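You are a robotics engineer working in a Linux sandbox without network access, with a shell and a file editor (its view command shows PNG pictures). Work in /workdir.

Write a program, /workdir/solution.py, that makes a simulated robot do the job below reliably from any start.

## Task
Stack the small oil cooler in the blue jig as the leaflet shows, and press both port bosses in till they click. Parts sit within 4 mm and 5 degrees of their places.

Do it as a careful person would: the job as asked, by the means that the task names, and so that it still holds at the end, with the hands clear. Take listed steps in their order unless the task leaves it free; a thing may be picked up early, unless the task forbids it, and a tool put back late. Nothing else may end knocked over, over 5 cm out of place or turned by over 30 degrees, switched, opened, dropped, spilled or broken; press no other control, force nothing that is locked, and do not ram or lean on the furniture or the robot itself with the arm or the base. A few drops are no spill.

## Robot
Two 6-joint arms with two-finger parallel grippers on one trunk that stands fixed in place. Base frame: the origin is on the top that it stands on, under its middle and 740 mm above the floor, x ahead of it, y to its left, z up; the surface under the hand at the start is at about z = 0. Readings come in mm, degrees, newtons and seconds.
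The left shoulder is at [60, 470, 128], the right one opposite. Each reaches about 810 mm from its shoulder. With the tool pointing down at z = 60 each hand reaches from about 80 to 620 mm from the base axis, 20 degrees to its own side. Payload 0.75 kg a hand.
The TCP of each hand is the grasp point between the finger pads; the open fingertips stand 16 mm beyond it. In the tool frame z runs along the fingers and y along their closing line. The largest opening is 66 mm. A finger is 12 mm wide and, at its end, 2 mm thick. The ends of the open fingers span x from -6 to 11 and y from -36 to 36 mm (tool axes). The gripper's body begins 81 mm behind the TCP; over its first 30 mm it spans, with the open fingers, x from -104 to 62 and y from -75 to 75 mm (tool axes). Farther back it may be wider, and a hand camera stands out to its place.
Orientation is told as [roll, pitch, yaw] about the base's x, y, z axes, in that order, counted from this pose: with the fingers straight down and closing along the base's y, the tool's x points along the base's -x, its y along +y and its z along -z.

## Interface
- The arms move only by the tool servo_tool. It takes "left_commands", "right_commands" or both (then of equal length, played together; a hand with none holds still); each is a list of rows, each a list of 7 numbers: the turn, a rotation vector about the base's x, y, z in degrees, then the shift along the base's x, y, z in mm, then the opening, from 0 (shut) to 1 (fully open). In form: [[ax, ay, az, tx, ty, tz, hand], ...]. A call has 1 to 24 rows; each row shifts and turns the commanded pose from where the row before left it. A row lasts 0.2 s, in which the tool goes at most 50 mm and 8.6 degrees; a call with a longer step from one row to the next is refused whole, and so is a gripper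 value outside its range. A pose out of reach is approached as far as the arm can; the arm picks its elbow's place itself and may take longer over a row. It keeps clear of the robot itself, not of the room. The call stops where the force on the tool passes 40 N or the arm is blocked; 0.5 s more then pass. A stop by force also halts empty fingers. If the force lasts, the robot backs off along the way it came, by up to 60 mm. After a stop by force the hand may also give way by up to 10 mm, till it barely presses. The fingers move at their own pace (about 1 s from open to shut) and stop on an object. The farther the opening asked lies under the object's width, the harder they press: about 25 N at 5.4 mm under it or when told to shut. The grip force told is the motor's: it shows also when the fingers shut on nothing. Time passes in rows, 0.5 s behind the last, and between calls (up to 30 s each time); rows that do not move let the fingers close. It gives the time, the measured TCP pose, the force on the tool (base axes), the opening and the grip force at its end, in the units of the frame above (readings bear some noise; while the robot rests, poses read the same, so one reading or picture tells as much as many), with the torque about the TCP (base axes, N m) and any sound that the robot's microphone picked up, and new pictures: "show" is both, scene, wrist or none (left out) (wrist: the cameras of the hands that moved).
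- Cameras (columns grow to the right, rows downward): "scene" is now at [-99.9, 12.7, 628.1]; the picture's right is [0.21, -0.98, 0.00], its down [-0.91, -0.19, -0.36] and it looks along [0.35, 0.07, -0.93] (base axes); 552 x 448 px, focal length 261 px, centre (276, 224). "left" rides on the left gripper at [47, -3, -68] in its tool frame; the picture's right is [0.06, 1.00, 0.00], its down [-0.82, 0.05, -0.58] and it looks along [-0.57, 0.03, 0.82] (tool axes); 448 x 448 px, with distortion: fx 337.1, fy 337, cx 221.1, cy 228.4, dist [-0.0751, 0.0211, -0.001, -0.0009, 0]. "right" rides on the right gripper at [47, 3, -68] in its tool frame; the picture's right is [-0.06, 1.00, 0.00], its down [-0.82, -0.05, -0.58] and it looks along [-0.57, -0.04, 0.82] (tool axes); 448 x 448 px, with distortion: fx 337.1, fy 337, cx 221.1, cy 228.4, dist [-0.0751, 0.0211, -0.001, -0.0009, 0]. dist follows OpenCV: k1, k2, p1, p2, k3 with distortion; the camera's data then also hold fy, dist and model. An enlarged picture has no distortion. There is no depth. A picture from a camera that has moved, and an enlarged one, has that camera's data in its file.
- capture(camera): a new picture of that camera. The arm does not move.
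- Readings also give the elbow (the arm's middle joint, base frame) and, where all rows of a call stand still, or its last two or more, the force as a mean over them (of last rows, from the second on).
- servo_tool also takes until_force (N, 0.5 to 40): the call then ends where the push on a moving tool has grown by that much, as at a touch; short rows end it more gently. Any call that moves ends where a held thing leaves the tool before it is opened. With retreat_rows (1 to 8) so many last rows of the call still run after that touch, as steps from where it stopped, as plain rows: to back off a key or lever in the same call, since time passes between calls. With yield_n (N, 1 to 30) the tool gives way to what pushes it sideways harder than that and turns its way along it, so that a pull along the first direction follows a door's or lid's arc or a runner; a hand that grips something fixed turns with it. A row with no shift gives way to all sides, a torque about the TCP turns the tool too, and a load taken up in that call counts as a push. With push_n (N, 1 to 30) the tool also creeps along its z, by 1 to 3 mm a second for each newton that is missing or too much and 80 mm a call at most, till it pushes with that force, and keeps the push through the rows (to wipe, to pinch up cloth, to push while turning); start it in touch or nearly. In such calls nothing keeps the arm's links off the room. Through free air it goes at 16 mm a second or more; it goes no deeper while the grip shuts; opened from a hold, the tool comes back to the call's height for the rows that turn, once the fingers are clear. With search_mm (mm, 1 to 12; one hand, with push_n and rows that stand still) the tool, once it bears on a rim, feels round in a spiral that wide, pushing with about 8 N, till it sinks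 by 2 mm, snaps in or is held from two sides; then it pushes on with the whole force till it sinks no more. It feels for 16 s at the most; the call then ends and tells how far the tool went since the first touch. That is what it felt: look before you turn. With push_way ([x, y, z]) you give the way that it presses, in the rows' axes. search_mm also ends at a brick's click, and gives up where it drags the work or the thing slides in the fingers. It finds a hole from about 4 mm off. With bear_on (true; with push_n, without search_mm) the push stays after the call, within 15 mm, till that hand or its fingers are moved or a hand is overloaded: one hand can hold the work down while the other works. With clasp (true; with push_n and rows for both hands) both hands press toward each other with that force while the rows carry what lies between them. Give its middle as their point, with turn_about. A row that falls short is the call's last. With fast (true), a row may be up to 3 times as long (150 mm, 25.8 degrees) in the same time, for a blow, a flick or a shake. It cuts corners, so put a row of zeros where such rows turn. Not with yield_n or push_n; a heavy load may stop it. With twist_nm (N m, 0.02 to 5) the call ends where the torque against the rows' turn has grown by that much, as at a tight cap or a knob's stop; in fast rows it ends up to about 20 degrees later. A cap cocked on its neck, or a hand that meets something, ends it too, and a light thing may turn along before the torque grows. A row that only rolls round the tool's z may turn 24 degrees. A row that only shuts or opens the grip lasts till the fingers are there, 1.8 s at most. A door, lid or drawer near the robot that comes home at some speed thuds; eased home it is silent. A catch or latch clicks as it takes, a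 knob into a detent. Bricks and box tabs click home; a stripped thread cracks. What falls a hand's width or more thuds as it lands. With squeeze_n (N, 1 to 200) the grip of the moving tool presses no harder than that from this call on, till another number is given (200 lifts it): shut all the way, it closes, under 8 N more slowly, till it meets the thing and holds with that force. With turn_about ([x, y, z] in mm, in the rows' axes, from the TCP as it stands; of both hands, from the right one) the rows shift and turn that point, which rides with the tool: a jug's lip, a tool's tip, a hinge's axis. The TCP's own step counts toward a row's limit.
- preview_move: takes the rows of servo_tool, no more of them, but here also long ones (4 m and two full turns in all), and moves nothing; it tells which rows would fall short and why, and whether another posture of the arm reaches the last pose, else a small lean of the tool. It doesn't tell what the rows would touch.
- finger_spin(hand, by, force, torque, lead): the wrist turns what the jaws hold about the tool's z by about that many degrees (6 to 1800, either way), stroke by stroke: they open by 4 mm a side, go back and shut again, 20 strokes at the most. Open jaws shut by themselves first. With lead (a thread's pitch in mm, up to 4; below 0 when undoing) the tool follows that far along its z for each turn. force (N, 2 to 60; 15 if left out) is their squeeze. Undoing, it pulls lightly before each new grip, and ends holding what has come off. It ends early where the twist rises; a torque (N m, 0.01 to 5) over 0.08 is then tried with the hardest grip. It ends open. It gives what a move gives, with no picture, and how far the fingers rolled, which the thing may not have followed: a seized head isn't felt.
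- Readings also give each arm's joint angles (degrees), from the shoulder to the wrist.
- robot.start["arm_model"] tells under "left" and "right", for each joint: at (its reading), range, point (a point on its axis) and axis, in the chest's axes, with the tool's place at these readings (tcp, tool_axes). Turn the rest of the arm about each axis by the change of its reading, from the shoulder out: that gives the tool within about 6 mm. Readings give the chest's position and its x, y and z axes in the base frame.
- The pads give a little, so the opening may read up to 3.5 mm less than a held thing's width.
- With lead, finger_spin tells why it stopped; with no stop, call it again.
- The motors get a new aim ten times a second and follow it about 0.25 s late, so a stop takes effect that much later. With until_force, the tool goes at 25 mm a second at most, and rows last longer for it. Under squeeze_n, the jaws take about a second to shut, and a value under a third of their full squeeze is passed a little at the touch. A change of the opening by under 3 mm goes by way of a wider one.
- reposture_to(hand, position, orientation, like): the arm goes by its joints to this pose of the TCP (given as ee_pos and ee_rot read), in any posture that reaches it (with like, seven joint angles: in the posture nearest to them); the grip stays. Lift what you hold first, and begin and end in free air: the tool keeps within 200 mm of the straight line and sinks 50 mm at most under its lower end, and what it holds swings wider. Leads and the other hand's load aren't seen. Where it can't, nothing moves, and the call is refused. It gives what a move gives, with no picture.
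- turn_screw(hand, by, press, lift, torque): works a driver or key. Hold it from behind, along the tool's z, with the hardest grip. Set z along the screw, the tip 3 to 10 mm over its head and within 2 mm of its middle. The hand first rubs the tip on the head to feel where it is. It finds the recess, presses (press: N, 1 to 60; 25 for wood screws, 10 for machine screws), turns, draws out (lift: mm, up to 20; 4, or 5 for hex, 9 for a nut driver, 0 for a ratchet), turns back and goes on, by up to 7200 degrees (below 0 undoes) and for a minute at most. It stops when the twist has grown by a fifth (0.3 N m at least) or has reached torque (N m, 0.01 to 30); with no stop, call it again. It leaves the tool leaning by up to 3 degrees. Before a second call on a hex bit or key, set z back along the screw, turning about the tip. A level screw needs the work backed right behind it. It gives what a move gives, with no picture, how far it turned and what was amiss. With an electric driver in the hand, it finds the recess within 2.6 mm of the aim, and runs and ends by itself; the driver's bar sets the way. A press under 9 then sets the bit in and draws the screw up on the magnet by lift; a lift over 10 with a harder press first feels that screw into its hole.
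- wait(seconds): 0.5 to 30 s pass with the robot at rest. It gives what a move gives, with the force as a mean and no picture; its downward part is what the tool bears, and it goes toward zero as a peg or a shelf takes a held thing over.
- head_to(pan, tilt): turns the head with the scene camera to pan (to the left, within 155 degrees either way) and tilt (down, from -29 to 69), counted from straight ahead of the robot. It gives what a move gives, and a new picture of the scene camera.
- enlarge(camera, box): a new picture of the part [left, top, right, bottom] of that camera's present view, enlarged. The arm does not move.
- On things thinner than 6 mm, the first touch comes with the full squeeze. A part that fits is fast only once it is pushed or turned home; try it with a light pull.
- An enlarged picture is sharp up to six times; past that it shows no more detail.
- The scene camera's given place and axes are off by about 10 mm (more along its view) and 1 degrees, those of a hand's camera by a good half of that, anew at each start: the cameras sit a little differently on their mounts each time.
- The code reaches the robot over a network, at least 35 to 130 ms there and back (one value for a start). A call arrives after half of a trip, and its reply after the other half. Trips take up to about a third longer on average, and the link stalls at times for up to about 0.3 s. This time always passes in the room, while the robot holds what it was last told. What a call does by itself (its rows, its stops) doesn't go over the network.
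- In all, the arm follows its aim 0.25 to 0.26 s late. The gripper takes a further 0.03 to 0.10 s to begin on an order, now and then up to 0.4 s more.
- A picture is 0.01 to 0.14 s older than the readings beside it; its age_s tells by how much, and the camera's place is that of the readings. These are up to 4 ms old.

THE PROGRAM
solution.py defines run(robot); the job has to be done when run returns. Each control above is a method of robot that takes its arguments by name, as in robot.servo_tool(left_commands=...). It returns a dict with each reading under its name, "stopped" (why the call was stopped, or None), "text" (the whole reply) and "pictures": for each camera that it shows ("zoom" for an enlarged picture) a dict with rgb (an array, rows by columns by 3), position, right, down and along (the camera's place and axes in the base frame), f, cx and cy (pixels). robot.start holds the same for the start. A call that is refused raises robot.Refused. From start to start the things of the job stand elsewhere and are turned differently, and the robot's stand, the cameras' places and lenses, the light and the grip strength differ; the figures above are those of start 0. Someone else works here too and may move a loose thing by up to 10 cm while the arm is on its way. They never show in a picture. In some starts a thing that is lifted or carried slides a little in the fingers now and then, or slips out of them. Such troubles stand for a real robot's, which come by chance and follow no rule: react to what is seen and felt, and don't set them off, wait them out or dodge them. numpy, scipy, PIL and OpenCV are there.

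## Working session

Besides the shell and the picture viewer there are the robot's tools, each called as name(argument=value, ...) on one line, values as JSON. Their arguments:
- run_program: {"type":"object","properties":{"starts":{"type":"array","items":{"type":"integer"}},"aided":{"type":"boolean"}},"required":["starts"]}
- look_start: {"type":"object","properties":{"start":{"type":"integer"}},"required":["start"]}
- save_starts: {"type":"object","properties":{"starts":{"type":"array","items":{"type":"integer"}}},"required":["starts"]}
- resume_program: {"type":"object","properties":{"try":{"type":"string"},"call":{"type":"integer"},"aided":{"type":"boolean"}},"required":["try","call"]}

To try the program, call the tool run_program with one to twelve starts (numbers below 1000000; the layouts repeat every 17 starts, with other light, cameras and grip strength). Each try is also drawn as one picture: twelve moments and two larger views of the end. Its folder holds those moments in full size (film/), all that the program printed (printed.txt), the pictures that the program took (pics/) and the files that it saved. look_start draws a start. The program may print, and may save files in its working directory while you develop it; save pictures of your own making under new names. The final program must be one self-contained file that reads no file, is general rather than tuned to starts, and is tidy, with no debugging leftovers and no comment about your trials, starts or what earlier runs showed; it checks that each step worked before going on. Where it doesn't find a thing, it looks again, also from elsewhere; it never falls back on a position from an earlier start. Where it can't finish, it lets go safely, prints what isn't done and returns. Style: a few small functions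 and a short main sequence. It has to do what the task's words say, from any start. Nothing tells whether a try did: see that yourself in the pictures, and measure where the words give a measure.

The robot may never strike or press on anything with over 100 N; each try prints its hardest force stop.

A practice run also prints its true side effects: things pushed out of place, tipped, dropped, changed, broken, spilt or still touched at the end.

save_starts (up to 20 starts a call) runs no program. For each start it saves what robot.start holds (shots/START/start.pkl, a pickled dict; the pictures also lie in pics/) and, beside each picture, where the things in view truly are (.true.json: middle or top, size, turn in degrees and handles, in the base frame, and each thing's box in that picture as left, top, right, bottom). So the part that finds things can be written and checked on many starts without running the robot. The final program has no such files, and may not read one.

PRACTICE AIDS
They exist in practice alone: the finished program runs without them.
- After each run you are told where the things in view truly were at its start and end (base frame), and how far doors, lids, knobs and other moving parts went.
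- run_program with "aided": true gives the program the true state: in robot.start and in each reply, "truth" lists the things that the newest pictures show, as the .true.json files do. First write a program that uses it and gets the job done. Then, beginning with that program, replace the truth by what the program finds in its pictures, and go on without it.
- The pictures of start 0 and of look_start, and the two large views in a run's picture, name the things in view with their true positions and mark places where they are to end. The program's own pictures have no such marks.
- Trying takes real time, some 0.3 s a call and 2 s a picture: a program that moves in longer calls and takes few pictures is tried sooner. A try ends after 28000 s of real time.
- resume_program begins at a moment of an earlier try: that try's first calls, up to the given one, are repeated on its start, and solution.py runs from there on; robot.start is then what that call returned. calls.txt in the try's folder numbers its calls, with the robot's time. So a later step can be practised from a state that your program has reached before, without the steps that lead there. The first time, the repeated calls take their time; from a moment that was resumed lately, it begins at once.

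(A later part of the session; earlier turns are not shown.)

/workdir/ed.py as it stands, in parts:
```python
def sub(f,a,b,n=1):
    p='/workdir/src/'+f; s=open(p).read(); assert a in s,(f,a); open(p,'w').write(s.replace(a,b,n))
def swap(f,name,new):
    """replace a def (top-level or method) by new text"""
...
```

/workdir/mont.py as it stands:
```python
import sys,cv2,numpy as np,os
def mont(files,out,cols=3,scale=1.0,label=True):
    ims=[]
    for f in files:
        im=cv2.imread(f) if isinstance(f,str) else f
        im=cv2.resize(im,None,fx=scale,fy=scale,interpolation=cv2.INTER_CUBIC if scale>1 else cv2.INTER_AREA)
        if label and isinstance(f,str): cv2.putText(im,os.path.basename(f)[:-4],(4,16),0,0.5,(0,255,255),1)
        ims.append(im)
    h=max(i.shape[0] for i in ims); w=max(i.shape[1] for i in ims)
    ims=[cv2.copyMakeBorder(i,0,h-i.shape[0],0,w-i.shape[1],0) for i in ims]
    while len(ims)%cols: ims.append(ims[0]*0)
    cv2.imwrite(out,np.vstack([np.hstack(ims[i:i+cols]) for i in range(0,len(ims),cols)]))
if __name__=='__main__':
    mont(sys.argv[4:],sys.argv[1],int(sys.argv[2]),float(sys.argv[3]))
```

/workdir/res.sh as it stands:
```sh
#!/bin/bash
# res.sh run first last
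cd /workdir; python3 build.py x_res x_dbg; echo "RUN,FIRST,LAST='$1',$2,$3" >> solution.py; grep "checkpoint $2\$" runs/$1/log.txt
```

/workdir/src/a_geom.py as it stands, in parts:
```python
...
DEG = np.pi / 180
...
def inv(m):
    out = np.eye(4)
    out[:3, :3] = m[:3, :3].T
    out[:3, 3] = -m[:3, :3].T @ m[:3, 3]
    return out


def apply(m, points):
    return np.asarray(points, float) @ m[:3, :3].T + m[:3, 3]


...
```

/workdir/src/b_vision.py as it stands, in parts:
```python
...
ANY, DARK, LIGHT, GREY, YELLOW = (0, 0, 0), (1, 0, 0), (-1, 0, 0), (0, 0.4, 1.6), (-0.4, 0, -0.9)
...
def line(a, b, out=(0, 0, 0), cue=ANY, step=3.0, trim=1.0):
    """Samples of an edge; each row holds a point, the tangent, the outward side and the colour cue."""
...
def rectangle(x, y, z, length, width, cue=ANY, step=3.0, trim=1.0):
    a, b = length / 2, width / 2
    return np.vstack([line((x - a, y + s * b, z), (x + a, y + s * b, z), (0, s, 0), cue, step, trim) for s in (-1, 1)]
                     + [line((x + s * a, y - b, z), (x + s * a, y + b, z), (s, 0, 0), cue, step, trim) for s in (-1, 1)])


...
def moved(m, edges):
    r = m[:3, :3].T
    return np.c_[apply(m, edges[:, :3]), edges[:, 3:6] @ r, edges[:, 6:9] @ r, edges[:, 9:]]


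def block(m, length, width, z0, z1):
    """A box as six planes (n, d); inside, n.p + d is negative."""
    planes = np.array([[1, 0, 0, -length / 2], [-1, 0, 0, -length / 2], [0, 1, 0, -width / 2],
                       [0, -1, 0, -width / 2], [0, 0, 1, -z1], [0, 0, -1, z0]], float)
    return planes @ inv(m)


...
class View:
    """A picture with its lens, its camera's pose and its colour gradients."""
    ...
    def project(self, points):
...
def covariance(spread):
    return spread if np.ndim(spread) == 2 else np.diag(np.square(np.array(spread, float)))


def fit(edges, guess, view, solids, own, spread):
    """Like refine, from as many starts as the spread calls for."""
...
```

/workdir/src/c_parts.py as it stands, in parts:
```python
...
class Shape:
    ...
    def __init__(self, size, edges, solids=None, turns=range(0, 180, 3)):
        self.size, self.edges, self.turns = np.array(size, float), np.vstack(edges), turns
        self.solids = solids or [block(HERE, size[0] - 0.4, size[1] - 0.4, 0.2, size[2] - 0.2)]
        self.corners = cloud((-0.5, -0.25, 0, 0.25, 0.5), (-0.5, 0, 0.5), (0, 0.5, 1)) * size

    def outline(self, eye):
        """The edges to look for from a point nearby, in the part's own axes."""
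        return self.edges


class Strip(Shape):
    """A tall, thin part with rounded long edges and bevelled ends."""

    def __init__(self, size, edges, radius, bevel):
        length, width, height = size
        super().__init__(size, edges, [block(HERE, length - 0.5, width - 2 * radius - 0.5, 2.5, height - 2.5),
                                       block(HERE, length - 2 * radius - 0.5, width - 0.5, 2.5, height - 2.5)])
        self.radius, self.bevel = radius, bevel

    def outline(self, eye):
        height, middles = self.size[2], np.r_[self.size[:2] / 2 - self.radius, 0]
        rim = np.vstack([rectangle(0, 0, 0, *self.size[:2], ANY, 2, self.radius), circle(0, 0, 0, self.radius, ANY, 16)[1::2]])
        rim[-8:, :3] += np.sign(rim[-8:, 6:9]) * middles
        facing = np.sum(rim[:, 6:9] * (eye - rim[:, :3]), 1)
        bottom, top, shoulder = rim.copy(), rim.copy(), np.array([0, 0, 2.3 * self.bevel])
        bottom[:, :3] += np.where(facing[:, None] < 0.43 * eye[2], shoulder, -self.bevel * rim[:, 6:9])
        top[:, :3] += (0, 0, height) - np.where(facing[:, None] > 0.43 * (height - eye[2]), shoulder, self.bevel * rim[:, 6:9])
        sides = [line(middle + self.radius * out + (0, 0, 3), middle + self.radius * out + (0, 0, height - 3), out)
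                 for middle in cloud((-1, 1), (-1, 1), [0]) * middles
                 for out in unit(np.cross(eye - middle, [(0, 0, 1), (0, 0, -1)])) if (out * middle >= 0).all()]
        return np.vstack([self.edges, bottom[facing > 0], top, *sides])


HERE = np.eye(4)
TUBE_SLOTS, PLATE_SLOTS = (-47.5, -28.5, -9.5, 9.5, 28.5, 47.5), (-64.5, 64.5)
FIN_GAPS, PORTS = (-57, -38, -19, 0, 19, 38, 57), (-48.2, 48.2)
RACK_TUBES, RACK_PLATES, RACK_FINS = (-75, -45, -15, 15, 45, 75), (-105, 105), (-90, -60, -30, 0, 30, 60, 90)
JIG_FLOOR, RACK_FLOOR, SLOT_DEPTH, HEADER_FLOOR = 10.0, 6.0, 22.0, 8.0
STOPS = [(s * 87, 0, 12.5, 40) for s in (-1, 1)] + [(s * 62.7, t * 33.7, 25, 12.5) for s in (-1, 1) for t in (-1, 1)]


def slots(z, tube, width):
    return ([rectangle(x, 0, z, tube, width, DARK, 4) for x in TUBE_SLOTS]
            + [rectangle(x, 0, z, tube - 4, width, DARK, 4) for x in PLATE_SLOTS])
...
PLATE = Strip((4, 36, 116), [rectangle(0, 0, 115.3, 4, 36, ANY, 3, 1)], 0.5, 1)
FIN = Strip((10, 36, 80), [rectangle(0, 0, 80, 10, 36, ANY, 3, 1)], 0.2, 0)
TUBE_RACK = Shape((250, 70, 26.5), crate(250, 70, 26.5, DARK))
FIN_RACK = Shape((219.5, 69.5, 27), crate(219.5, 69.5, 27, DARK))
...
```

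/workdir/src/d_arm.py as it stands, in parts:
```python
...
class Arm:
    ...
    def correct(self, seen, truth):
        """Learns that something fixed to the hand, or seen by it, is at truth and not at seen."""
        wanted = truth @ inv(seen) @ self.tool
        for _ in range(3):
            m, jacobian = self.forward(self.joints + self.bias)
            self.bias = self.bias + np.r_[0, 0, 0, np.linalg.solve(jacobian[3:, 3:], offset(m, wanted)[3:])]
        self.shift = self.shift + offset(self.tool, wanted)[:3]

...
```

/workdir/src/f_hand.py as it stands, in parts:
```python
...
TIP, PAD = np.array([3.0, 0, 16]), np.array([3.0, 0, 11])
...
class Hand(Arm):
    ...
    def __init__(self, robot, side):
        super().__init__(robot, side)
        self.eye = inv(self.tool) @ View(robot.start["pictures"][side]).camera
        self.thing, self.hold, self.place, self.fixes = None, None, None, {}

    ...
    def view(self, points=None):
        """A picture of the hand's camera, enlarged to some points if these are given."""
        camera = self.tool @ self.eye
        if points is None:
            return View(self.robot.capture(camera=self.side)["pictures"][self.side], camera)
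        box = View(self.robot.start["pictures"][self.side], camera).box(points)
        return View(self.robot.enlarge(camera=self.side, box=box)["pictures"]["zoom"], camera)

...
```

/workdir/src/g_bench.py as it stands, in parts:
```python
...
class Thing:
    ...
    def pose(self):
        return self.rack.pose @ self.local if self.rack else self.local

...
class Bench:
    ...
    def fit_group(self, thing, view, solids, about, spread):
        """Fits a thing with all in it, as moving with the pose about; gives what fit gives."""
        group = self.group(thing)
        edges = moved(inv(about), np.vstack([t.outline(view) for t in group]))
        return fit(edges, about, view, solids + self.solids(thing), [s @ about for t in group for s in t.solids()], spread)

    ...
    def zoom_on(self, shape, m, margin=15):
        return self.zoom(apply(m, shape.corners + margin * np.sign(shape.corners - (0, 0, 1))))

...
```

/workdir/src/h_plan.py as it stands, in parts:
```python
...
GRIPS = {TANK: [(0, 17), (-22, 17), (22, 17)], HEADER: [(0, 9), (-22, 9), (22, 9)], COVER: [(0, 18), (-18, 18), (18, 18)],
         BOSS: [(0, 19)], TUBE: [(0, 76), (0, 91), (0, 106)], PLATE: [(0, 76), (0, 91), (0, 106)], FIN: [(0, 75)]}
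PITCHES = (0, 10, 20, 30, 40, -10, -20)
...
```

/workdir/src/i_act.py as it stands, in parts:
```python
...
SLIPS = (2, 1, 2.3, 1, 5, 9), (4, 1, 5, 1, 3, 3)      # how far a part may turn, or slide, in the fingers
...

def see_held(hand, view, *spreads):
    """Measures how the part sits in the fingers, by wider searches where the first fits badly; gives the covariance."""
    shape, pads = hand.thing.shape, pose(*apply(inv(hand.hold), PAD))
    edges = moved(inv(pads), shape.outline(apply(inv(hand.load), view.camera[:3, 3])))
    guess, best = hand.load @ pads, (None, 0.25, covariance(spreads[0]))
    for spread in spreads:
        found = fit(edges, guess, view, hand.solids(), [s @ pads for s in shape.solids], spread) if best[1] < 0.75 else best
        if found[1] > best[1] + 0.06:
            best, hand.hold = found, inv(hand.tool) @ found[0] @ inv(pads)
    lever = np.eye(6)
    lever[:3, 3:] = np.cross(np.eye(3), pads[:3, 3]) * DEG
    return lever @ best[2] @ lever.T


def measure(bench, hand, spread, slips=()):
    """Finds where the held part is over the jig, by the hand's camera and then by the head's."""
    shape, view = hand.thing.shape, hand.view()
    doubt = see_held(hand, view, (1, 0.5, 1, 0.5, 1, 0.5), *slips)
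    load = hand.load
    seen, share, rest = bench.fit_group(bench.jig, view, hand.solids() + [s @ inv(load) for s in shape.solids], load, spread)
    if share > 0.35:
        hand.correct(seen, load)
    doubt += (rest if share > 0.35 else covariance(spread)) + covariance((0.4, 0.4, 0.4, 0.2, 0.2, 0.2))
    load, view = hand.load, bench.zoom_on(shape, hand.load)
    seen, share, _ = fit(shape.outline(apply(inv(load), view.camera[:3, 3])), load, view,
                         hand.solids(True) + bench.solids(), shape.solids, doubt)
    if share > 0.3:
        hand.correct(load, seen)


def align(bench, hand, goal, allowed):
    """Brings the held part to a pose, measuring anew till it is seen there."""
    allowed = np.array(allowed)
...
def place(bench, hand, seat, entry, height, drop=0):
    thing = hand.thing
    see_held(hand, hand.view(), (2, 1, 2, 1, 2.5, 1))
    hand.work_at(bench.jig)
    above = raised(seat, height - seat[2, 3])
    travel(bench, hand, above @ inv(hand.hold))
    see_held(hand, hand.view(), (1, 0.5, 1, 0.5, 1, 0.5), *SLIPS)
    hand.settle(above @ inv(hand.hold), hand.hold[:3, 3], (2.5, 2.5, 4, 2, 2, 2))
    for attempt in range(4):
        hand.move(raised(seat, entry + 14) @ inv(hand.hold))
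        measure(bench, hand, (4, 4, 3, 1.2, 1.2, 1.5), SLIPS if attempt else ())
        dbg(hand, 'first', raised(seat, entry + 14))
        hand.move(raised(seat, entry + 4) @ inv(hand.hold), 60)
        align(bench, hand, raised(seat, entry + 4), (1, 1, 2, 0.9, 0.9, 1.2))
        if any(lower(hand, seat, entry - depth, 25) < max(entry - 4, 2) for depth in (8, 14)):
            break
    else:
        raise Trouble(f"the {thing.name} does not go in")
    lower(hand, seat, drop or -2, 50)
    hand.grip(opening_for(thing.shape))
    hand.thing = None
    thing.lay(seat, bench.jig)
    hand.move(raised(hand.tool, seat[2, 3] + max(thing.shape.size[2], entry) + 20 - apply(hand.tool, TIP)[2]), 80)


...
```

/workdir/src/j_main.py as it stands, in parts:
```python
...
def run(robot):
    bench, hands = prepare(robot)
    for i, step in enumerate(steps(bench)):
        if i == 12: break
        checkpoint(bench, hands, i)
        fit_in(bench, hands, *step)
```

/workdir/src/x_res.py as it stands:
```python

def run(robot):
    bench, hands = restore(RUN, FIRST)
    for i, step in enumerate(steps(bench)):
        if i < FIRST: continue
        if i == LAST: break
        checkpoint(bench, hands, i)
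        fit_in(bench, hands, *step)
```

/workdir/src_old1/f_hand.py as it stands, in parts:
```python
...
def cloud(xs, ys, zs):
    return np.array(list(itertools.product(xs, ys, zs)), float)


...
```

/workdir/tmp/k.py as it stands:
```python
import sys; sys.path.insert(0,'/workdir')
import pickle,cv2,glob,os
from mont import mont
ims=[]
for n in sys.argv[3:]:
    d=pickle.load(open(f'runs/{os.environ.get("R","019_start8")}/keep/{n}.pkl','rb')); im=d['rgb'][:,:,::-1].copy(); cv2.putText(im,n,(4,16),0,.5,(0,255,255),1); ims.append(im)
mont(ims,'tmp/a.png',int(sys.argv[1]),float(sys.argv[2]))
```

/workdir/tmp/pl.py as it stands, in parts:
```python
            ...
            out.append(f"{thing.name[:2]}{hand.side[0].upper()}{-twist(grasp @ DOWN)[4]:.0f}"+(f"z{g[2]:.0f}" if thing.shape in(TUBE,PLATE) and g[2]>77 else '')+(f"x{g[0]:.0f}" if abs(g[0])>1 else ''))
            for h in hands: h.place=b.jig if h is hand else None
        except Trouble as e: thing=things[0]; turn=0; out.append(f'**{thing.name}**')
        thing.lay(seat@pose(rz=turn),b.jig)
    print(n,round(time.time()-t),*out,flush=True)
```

View /workdir/tmp/a.png

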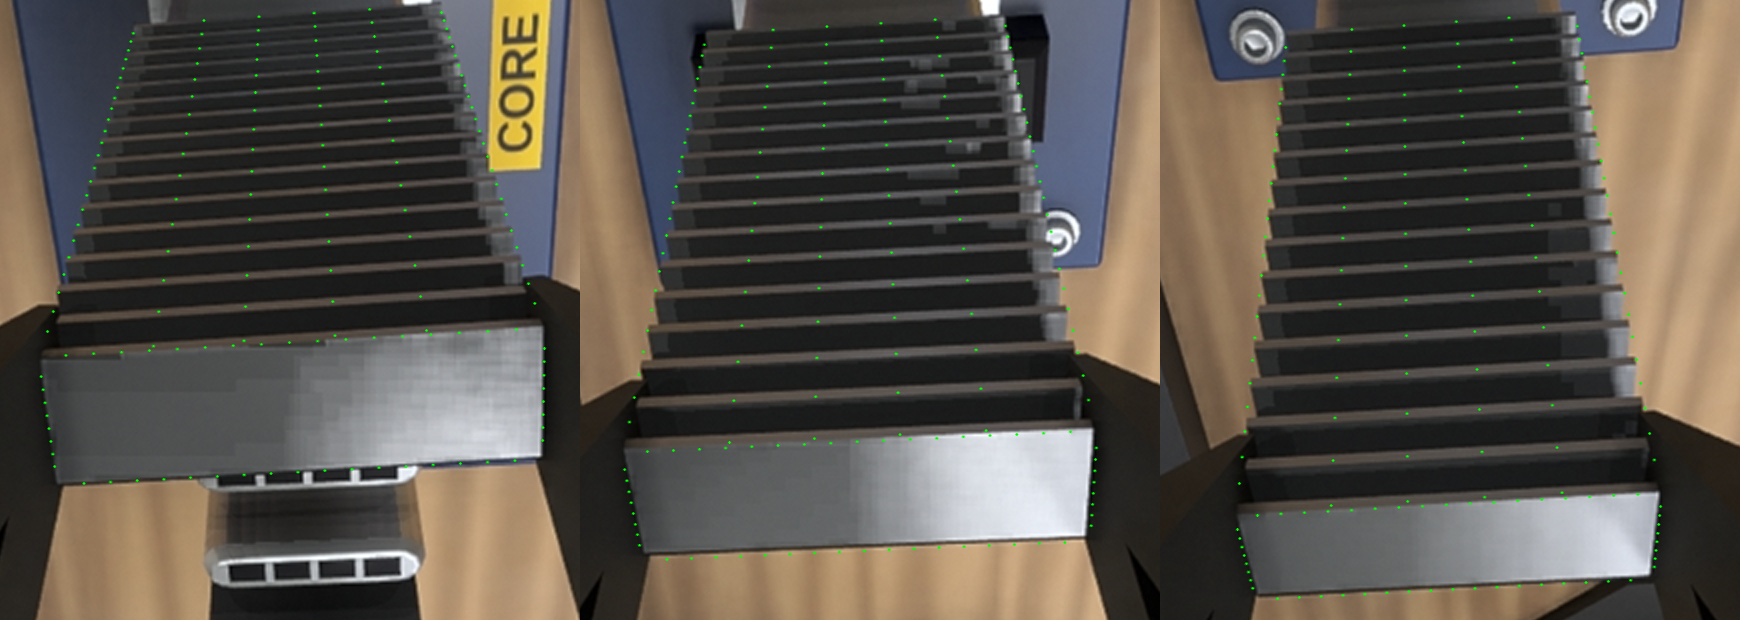

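```bash
cd /workdir; python3 - <<'E'
from ed import *
sub('c_parts.py','''        self.solids = solids or [block(HERE, size[0] - 0.4, size[1] - 0.4, 0.2, size[2] - 0.2)]
''','''        self.solids = solids or [block(HERE, size[0] - 0.4, size[1] - 0.4, 0.2, size[2] - 0.2)]
        self.twins = [self]
''')
sub('c_parts.py','''        return self.edges


class Strip''','''        return self.edges

    def sharpen(self, m, view):
        """Betters a fitted pose by what the outline does not tell."""
        return m


class Fin(Shape):
    """A sheet in sixteen folds; it begins and ends on the side of x that sense names."""

    def __init__(self, sense):
        high, low = np.array([(5 * sense, 18, 80), (-5 * sense, 18, 78.1)])
        cap = [line(a, a * (1, -1, 1), step=2) for a in (high, low)] + [
            line(high * (1, s, 1), low * (1, s, 1), step=1) for s in (-1, 1)]
        super().__init__((10, 36, 80), cap, [block(HERE, 9.6, 35.4, 0.1, 77.9)])
        self.sense = sense

    def outline(self, eye):
        x = 5 * np.sign(eye[0])
        return np.vstack([self.edges] + [line((x, y, 3), (x, y, 77)) for y in (-17.85, 17.85)])

    def sharpen(self, m, view):
        """Swings the strip about its top till its crests lie on the light lines in the picture."""
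        side = np.sign(apply(inv(m), view.camera[:3, 3])[0])
        crests = np.arange(5, 71, 5) + 2.5 * (side != self.sense)
        points = cloud([5 * side], range(-12, 13, 4), (crests + [[0], [-2.5], [2.5]]).ravel())
        angles = np.arange(-4, 4, 0.05)
        swung = [m @ pose(5 * side, 0, 78, ry=angle) @ pose(-5 * side, 0, -78) for angle in angles]
        pixels = view.project(np.array([apply(n, points) for n in swung])).astype("f4")
        light = cv2.remap(view.lab[..., 0] + view.lab[..., 2], pixels, None, cv2.INTER_LINEAR)
        crest, below, above = light.reshape(len(angles), 7, 3, -1).mean(1).transpose(1, 0, 2)
        score = np.tanh((crest - (below + above) / 2) / 20).mean(1)
        return swung[score.argmax()] if score.max() > 0.4 else m


class Strip''')
sub('c_parts.py','''FIN = Strip((10, 36, 80), [rectangle(0, 0, 80, 10, 36, ANY, 3, 1)], 0.2, 0)
''','''FIN, TURNED_FIN = Fin(1), Fin(-1)
FIN.twins = TURNED_FIN.twins = [FIN, TURNED_FIN]
''')
sub('h_plan.py','FIN: [(0, 75)]}','FIN: [(0, 73)],\n         TURNED_FIN: [(0, 73)]}')
swap('i_act.py','see_held','''def see_held(bench, hand, view, *spreads):
    """Measures how the part sits in the fingers, by wider searches where the first fits badly; gives the covariance."""
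    thing, pads = hand.thing, pose(*apply(inv(hand.hold), PAD))
    guess, eye, solids = hand.load @ pads, apply(inv(hand.load), view.camera[:3, 3]), hand.solids() + bench.solids()
    best, doubt = 0.35, covariance(spreads[0])
    for spread, shape in itertools.product(spreads, thing.shape.twins):
        if best < 0.75:
            m, share, left = fit(moved(inv(pads), shape.outline(eye)), guess, view, solids, [s @ pads for s in shape.solids], spread)
            if share > best + 0.06:
                best, doubt, thing.shape = share, left, shape
                hand.hold = inv(hand.tool) @ shape.sharpen(m @ inv(pads), view)
    lever = np.eye(6)
    lever[:3, 3:] = np.cross(np.eye(3), pads[:3, 3]) * DEG
    return lever @ doubt @ lever.T


def close_view(hand):
    """The hand's picture, enlarged to the held part and what is next to it."""
    shape = hand.thing.shape
    return hand.view(apply(hand.load, shape.corners + (24, 10, 0) * np.sign(shape.corners)))
''')
swap('i_act.py','measure','''def measure(bench, hand, spread, slips=()):
    """Finds where the held part is over the jig, by the hand's camera and then by the head's."""
    view = hand.view()
    folded = isinstance(hand.thing.shape, Fin)
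    doubt = see_held(bench, hand, close_view(hand) if folded else view, (1, 0.5, 1, 0.5, 1, 0.5), *slips)
    shape, load = hand.thing.shape, hand.load
    seen, share, rest = bench.fit_group(bench.jig, view, hand.solids() + [s @ inv(load) for s in shape.solids], load, spread)
    if share > 0.35:
        hand.correct(seen, load)
    if folded:
        return
    doubt += (rest if share > 0.35 else covariance(spread)) + covariance((0.4, 0.4, 0.4, 0.2, 0.2, 0.2))
    load, view = hand.load, bench.zoom_on(shape, hand.load)
    seen, share, _ = fit(shape.outline(apply(inv(load), view.camera[:3, 3])), load, view,
                         hand.solids(True) + bench.solids(), shape.solids, doubt)
    if share > 0.45:
        hand.correct(load, seen)
''')
sub('i_act.py','see_held(hand, hand.view(), (2, 1, 2, 1, 2.5, 1))','see_held(bench, hand, close_view(hand), (2, 1, 2, 1, 2.5, 1))')
sub('i_act.py','see_held(hand, hand.view(), (1, 0.5, 1, 0.5, 1, 0.5), *SLIPS)','see_held(bench, hand, close_view(hand), (1, 0.5, 1, 0.5, 1, 0.5), *SLIPS)')
sub('f_hand.py','''        self.eye = inv(self.tool) @ View(robot.start["pictures"][side]).camera
''','''        self.lens = robot.start["pictures"][side]
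        self.eye = inv(self.tool) @ View(self.lens).camera
''')
sub('f_hand.py','View(self.robot.start["pictures"][self.side], camera)','View(self.lens, camera)')
sub('x_res.py','''    for i, step''','''    for h in hands:
        if not hasattr(h,'lens'): h.lens=robot.capture(camera=h.side)['pictures'][h.side]
    for i, step''')
sub('j_main.py','        if i == 12: break\n','')
E
./res.sh 017_start8 9 18
```

```text
290 checkpoint 9
```

resume_program(try="017_start8", call=290)

```text
start 8: the program ran to its end; ended at 852 s after 339 calls; force stops 0; side effects: stack upper is still touched; picture: runs/022_start8/film.png
truly, at the start (base frame, mm): lower tank middle [82.0, 213.0, 15.0], turned -21.0 degrees; flat tube middle [304.0, 291.0, 64.0], turned -92.0 degrees; flat tube middle [303.0, 261.0, 64.0], turned -92.0 degrees; flat tube middle [302.0, 231.0, 64.0], turned -92.0 degrees; flat tube middle [301.0, 202.0, 64.0], turned -92.0 degrees; flat tube middle [299.0, 172.0, 64.0], turned -92.0 degrees; flat tube middle [298.0, 142.0, 64.0], turned -92.0 degrees; side plate middle [305.0, 319.0, 64.0], turned -92.0 degrees; side plate middle [297.0, 110.0, 64.0], turned -92.0 degrees; fin strip middle [317.0, -162.0, 46.0], turned -93.0 degrees; fin strip middle [316.0, -192.0, 46.0], turned -93.0 degrees; fin strip middle [314.0, -222.0, 46.0], turned -93.0 degrees; fin strip middle [313.0, -252.0, 46.0], turned -93.0 degrees; fin strip middle [311.0, -282.0, 46.0], turned -93.0 degrees; fin strip middle [310.0, -312.0, 46.0], turned -93.0 degrees; fin strip middle [308.0, -342.0, 46.0], turned -93.0 degrees
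truly, at the end (base frame, mm): lower tank middle [170.0, 0.0, 25.0], turned -90.0 degrees; flat tube middle [170.0, 49.0, 76.0], turned -90.0 degrees; flat tube middle [170.0, 30.0, 76.0], turned -90.0 degrees; flat tube middle [170.0, 11.0, 76.0], turned -90.0 degrees; flat tube middle [170.0, -8.0, 76.0], turned -90.0 degrees; flat tube middle [170.0, -27.0, 76.0], turned -90.0 degrees; flat tube middle [170.0, -46.0, 76.0], turned -90.0 degrees; side plate middle [170.0, 66.0, 76.0], turned -90.0 degrees; side plate middle [170.0, -63.0, 76.0], turned -90.0 degrees; fin strip middle [170.0, 39.0, 80.0], turned -91.0 degrees; fin strip middle [168.0, 21.0, 80.0], turned -90.0 degrees; fin strip middle [170.0, 1.0, 80.0], turned -90.0 degrees; fin strip middle [169.0, -18.0, 80.0], turned -90.0 degrees; fin strip middle [169.0, -37.0, 80.0], turned -91.0 degrees; fin strip middle [169.0, -56.0, 80.0], turned -90.0 degrees; fin strip middle [170.0, 59.0, 80.0], turned -90.0 degrees
 line 1174, in fit_in
    place(bench, hand, seat @ pose(rz=turn), entry, height, drop)
    ~~~~~^^^^^^^^^^^^^^^^^^^^^^^^^^^^^^^^^^^^^^^^^^^^^^^^^^^^^^^^
  File "solution.py", line 1147, in place
    raise Trouble(f"the {thing.name} does not go in")
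<run_path>.Trouble: the upper tank does not go in
```

```bash
cd /workdir; grep -E "==|first|lowered|placed|!!" runs/022_start8/log.txt | cut -c1-112
```

```text
3 == fin strip 1 right 20.0 [ 0.  0. 73.] 0 152.0
31 first t 448.7 gap 34.7 F [1.0, 7.3, 3.8] err [ 1.3 -0.8 -1.2  0.1 -0.3  0.2] fix [ 4.9 -4.5 -1.7] [-2.2  0.6 
37 lowered 86 t 456.0 gap 34.7 F [1.8, 8.5, 2.3] err [-0.7  0.2 84.1 -0.   0.1 -0. ] fix [ 4.9 -3.8 -1.7] [-2.3 
38 lowered 28 t 458.8 gap 34.7 F [0.7, 4.3, 1.0] err [-1.2  0.6 29.9 -0.1 -0.2  0.5] fix [ 4.9 -3.8 -1.7] [-2.3 
43 fin strip 1 placed 0.94 [-0.6 -0.9  0.1 -0.2  0.  -0.4]
44 == fin strip 7 right 10.0 [ 0.  0. 73.] 0 152.0
63 first t 491.7 gap 34.9 F [-0.2, -0.5, -2.9] err [ 1.3  0.2 -2.2 -0.   0.1 -0.4] fix [ 4.2 -2.8 -1.4] [-2.4  0
71 lowered 86 t 501.7 gap 34.9 F [-1.1, -4.0, -0.2] err [-0.7 -0.4 95.4 -0.2 -1.  -0.2] fix [ 4.2 -2.5 -1.3] [-2
72 lowered 80 t 503.7 gap 34.9 F [-0.1, 0.3, 11.7] err [ 2.2 -0.2 95.1 -0.2 -2.   0.1] fix [ 4.2 -2.5 -1.3] [-2.
75 first t 505.5 gap 34.9 F [-1.9, -7.9, -4.7] err [-1.8  0.3  5.2  0.2 -0.1  0.1] fix [ 4.3 -2.2 -0.7] [-2.4  0
80 lowered 86 t 511.8 gap 34.9 F [3.3, 8.7, 2.5] err [-0.7 -0.4 82.5 -0.1  0.3  0.3] fix [ 4.3 -2.5 -0.9] [-2.3 
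81 lowered 28 t 514.6 gap 34.9 F [-0.1, 4.9, 1.3] err [-1.8  1.5 25.1  0.1  0.1  0.3] fix [ 4.3 -2.5 -0.9] [-2.3
86 fin strip 7 placed 0.93 [-0.6 -0.1  0.1 -0.2  0.  -0.7]
87 == fin strip 6 right 10.0 [ 0.  0. 73.] 0 152.0
104 first t 545.0 gap 35.0 F [3.1, 9.3, 3.3] err [ 1.   0.6 -7.3  0.3 -0.2  0.2] fix [ 4.3 -1.2 -1.1] [-2.4  1. 
112 lowered 86 t 555.3 gap 35.0 F [1.9, 8.5, 2.5] err [ 0.6  1.  83.9  0.1  0.   0.1] fix [ 4.3 -1.1 -1.1] [-2.4
113 lowered 28 t 558.1 gap 35.0 F [-0.2, -0.1, -0.8] err [-1.6  0.6 30.1 -0.  -0.4  0.6] fix [ 4.3 -1.1 -1.1] [-
118 fin strip 6 placed 0.93 [ 0.2  1.2  0.  -0.1  0.   0.2]
119 == fin strip 5 right 10.0 [ 0.  0. 73.] 0 152.0
136 first t 587.7 gap 34.9 F [-0.4, 2.4, 1.5] err [ 1.1 -0.5  0.8 -0.1 -0.1 -0.2] fix [ 4.4 -0.5 -0.8] [-2.4  1.
140 lowered 86 t 592.7 gap 34.9 F [1.3, 3.5, 1.4] err [-0.1  1.2 87.   0.2 -0.2  0. ] fix [ 4.1 -0.7 -0.8] [-2.4
141 lowered 28 t 595.4 gap 34.9 F [-0.2, -1.3, 0.1] err [-1.1  0.9 29.2  0.1 -0.1  0.5] fix [ 4.1 -0.7 -0.8] [-2
146 fin strip 5 placed 0.91 [-0.9 -0.3  0.1 -0.1  0.  -0.5]
147 == fin strip 4 right -0.0 [ 0.  0. 73.] 0 152.0
163 first t 623.6 gap 35.0 F [0.9, 3.6, 0.4] err [-0.7 -0.1 -0.6  0.2 -0.3  0.2] fix [ 4.5 -1.9 -1.3] [-2.3  0.9
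170 lowered 86 t 633.0 gap 35.0 F [1.7, 5.8, 7.7] err [ 2.6 -0.3 94.7 -0.3 -1.3 -0.2] fix [ 5.  -1.4 -1.9] [-2.2
171 lowered 80 t 634.8 gap 35.0 F [-0.7, 2.4, 13.8] err [ 3.1 -0.7 94.3 -0.5 -2.  -0.1] fix [ 5.  -1.4 -1.9] [-2
174 first t 636.5 gap 35.0 F [0.9, 0.9, 2.2] err [ 1.4  0.   3.3 -0.1 -0.4 -0. ] fix [ 4.1 -2.2 -0.3] [-2.2  0.8
180 lowered 86 t 644.7 gap 35.0 F [2.3, 6.8, 2.4] err [-0.6 -0.5 84.6 -0.1  0.   0.1] fix [ 4.5 -1.3 -1.5] [-2.3
181 lowered 28 t 647.4 gap 35.0 F [-0.1, 1.0, 0.4] err [-1.4  0.4 29.1 -0.1 -0.1  0.1] fix [ 4.5 -1.3 -1.5] [-2.
186 fin strip 4 placed 0.93 [-0.9 -0.1  0.1 -0.2  0.  -0.2]
187 == fin strip 3 right -0.0 [ 0.  0. 73.] 0 152.0
204 first t 677.9 gap 34.8 F [0.4, 2.4, 2.0] err [ 1.9 -0.7 -2.7  0.1  0.  -0. ] fix [ 5.3 -0.6 -2.7] [-2.1  1.1
208 lowered 86 t 683.2 gap 34.8 F [1.8, 5.9, 1.7] err [-0.2 -0.3 85.2 -0.1  0.1  0.1] fix [ 5.5 -1.1 -2.9] [-2.1
209 lowered 28 t 686.0 gap 34.8 F [-0.5, -1.3, 0.5] err [-1.5  1.  28.1  0.   0.1  0. ] fix [ 5.5 -1.1 -2.9] [-2
214 fin strip 3 placed 0.91 [-0.8  0.8  0.1 -0.1  0.1 -1.1]
215 == fin strip 2 right -0.0 [ 0.  0. 73.] 0 152.0
232 first t 716.2 gap 34.9 F [1.4, 1.2, -1.4] err [ 1.2  0.4  0.2 -0.1 -0.4 -0. ] fix [ 5.5 -1.9 -3.8] [-2.   0.
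238 lowered 86 t 724.1 gap 34.9 F [0.8, 5.4, 2.2] err [ 1.1 -0.4 86.9 -0.1 -0.2 -0. ] fix [ 5.3 -1.2 -3.7] [-2.1
239 lowered 28 t 726.9 gap 34.9 F [-0.1, 0.2, 1.1] err [-0.6  0.9 28.9  0.  -0.2  0.2] fix [ 5.3 -1.2 -3.7] [-2.
244 fin strip 2 placed 0.4 [-9.3  0.5 -0.   0.  -0.   6.4]
245 == header plate right -0.0 [0. 0. 9.] 0 152.0
267 first t 762.9 gap 53.6 F [-1.6, -2.1, -1.5] err [-2.3 -0.8  4.1 -0.  -0.2 -0.3] fix [ 6.2 -3.  -1.6] [-2.   
279 lowered 6 t 776.3 gap 53.6 F [-1.0, -1.3, -1.8] err [-0.6 -0.5  7.9  0.  -0.2  0.2] fix [ 5.8 -3.3 -1.5] [-2
280 lowered -2 t 778.1 gap 53.6 F [-0.6, -2.4, 1.0] err [ 1.  -0.1  3.8 -0.2 -0.6  0.2] fix [ 5.8 -3.3 -1.5] [-2
285 header plate placed 0.87 [-0.  -0.3  1.4 -0.2  0.  -0.2]
286 == upper tank right -0.0 [ 0.  0. 18.] 0 152.0
308 first t 816.4 gap 46.6 F [1.0, 7.3, 0.7] err [ 0.7  0.2 -1.   0.3  0.1  0.2] fix [ 7.  -3.  -1.5] [-1.6  1.1
312 lowered -3 t 821.8 gap 46.6 F [1.5, 4.8, 9.4] err [ 1.4  0.2  2.5 -0.2 -0.5  0.1] fix [ 7.4 -3.2 -1.4] [-1.6
313 lowered -9 t 823.6 gap 46.6 F [1.3, 2.0, 12.1] err [ 2.6  0.4  2.7 -0.1 -1.2  0. ] fix [ 7.4 -3.2 -1.4] [-1.
316 first t 825.5 gap 46.6 F [-0.5, -3.9, -2.6] err [-1.4 -0.6  0.2  0.1  1.5  0. ] fix [ 7.9 -2.7 -1. ] [-1.4  
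321 lowered -3 t 831.8 gap 46.6 F [0.2, 3.2, 2.2] err [-0.5 -0.   3.3 -0.1 -0.6  0.1] fix [ 7.7 -2.8 -1.1] [-1.4
322 lowered -9 t 833.6 gap 46.6 F [1.4, 4.9, 13.9] err [ 1.6  0.4  2.8 -0.1 -1.6  0. ] fix [ 7.7 -2.8 -1.1] [-1.
325 first t 835.3 gap 46.6 F [-1.4, -4.5, -2.3] err [-1.2  0.2  2.   0.1  1.1  0.1] fix [ 8.  -0.8 -1. ] [-1.4  
329 lowered -3 t 840.9 gap 46.6 F [1.1, 4.4, 2.7] err [ 0.3 -0.2  3.2 -0.1 -0.9 -0. ] fix [ 8.  -2.8 -1. ] [-1.4
330 lowered -9 t 842.7 gap 46.6 F [-0.9, -0.8, 10.4] err [ 3.5  0.3  2.9 -0.1 -1.7 -0.1] fix [ 8.  -2.8 -1. ] [-
333 first t 844.5 gap 46.6 F [-1.2, -5.0, -4.0] err [-0.2 -0.4  0.3  0.2  1.8 -0.1] fix [ 8.4 -2.3 -0.8] [-1.3  
338 lowered -3 t 850.5 gap 46.6 F [1.7, 4.1, 10.5] err [ 2.6  0.6  2.8  0.1 -0.9  0.1] fix [ 8.1 -2.6 -0.8] [-1.
339 lowered -9 t 852.3 gap 46.6 F [0.0, 1.6, 13.0] err [ 3.6  0.8  2.8 -0.1 -1.6 -0.1] fix [ 8.1 -2.6 -0.8] [-1.
```

View /workdir/runs/022_start8/film.png

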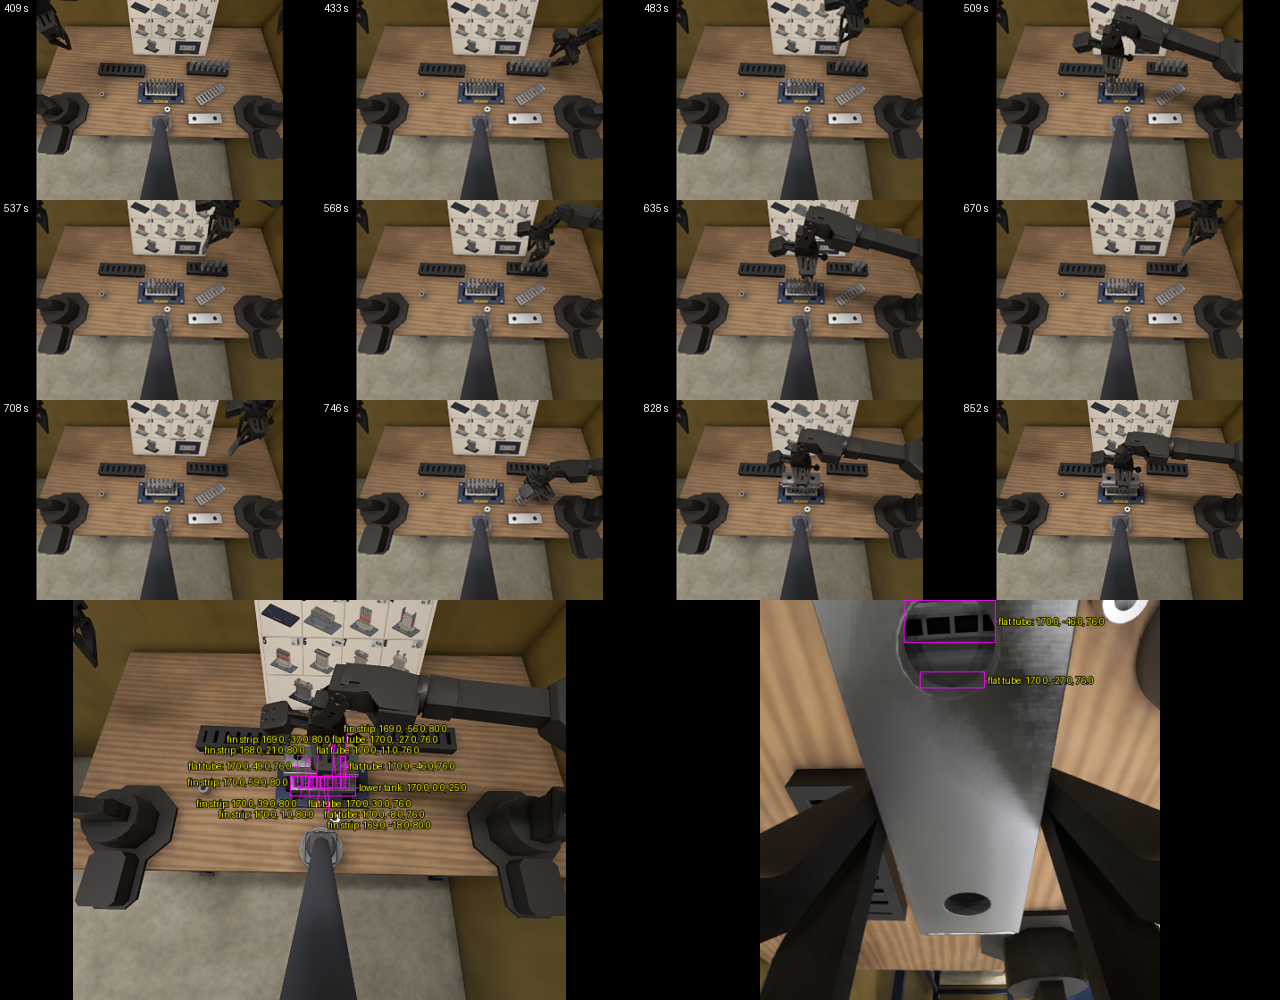

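```bash
cd /workdir; python3 tmp/k.py 2 1.45 header0b header1b upper0b upper1b
```

```text
(no output)
```

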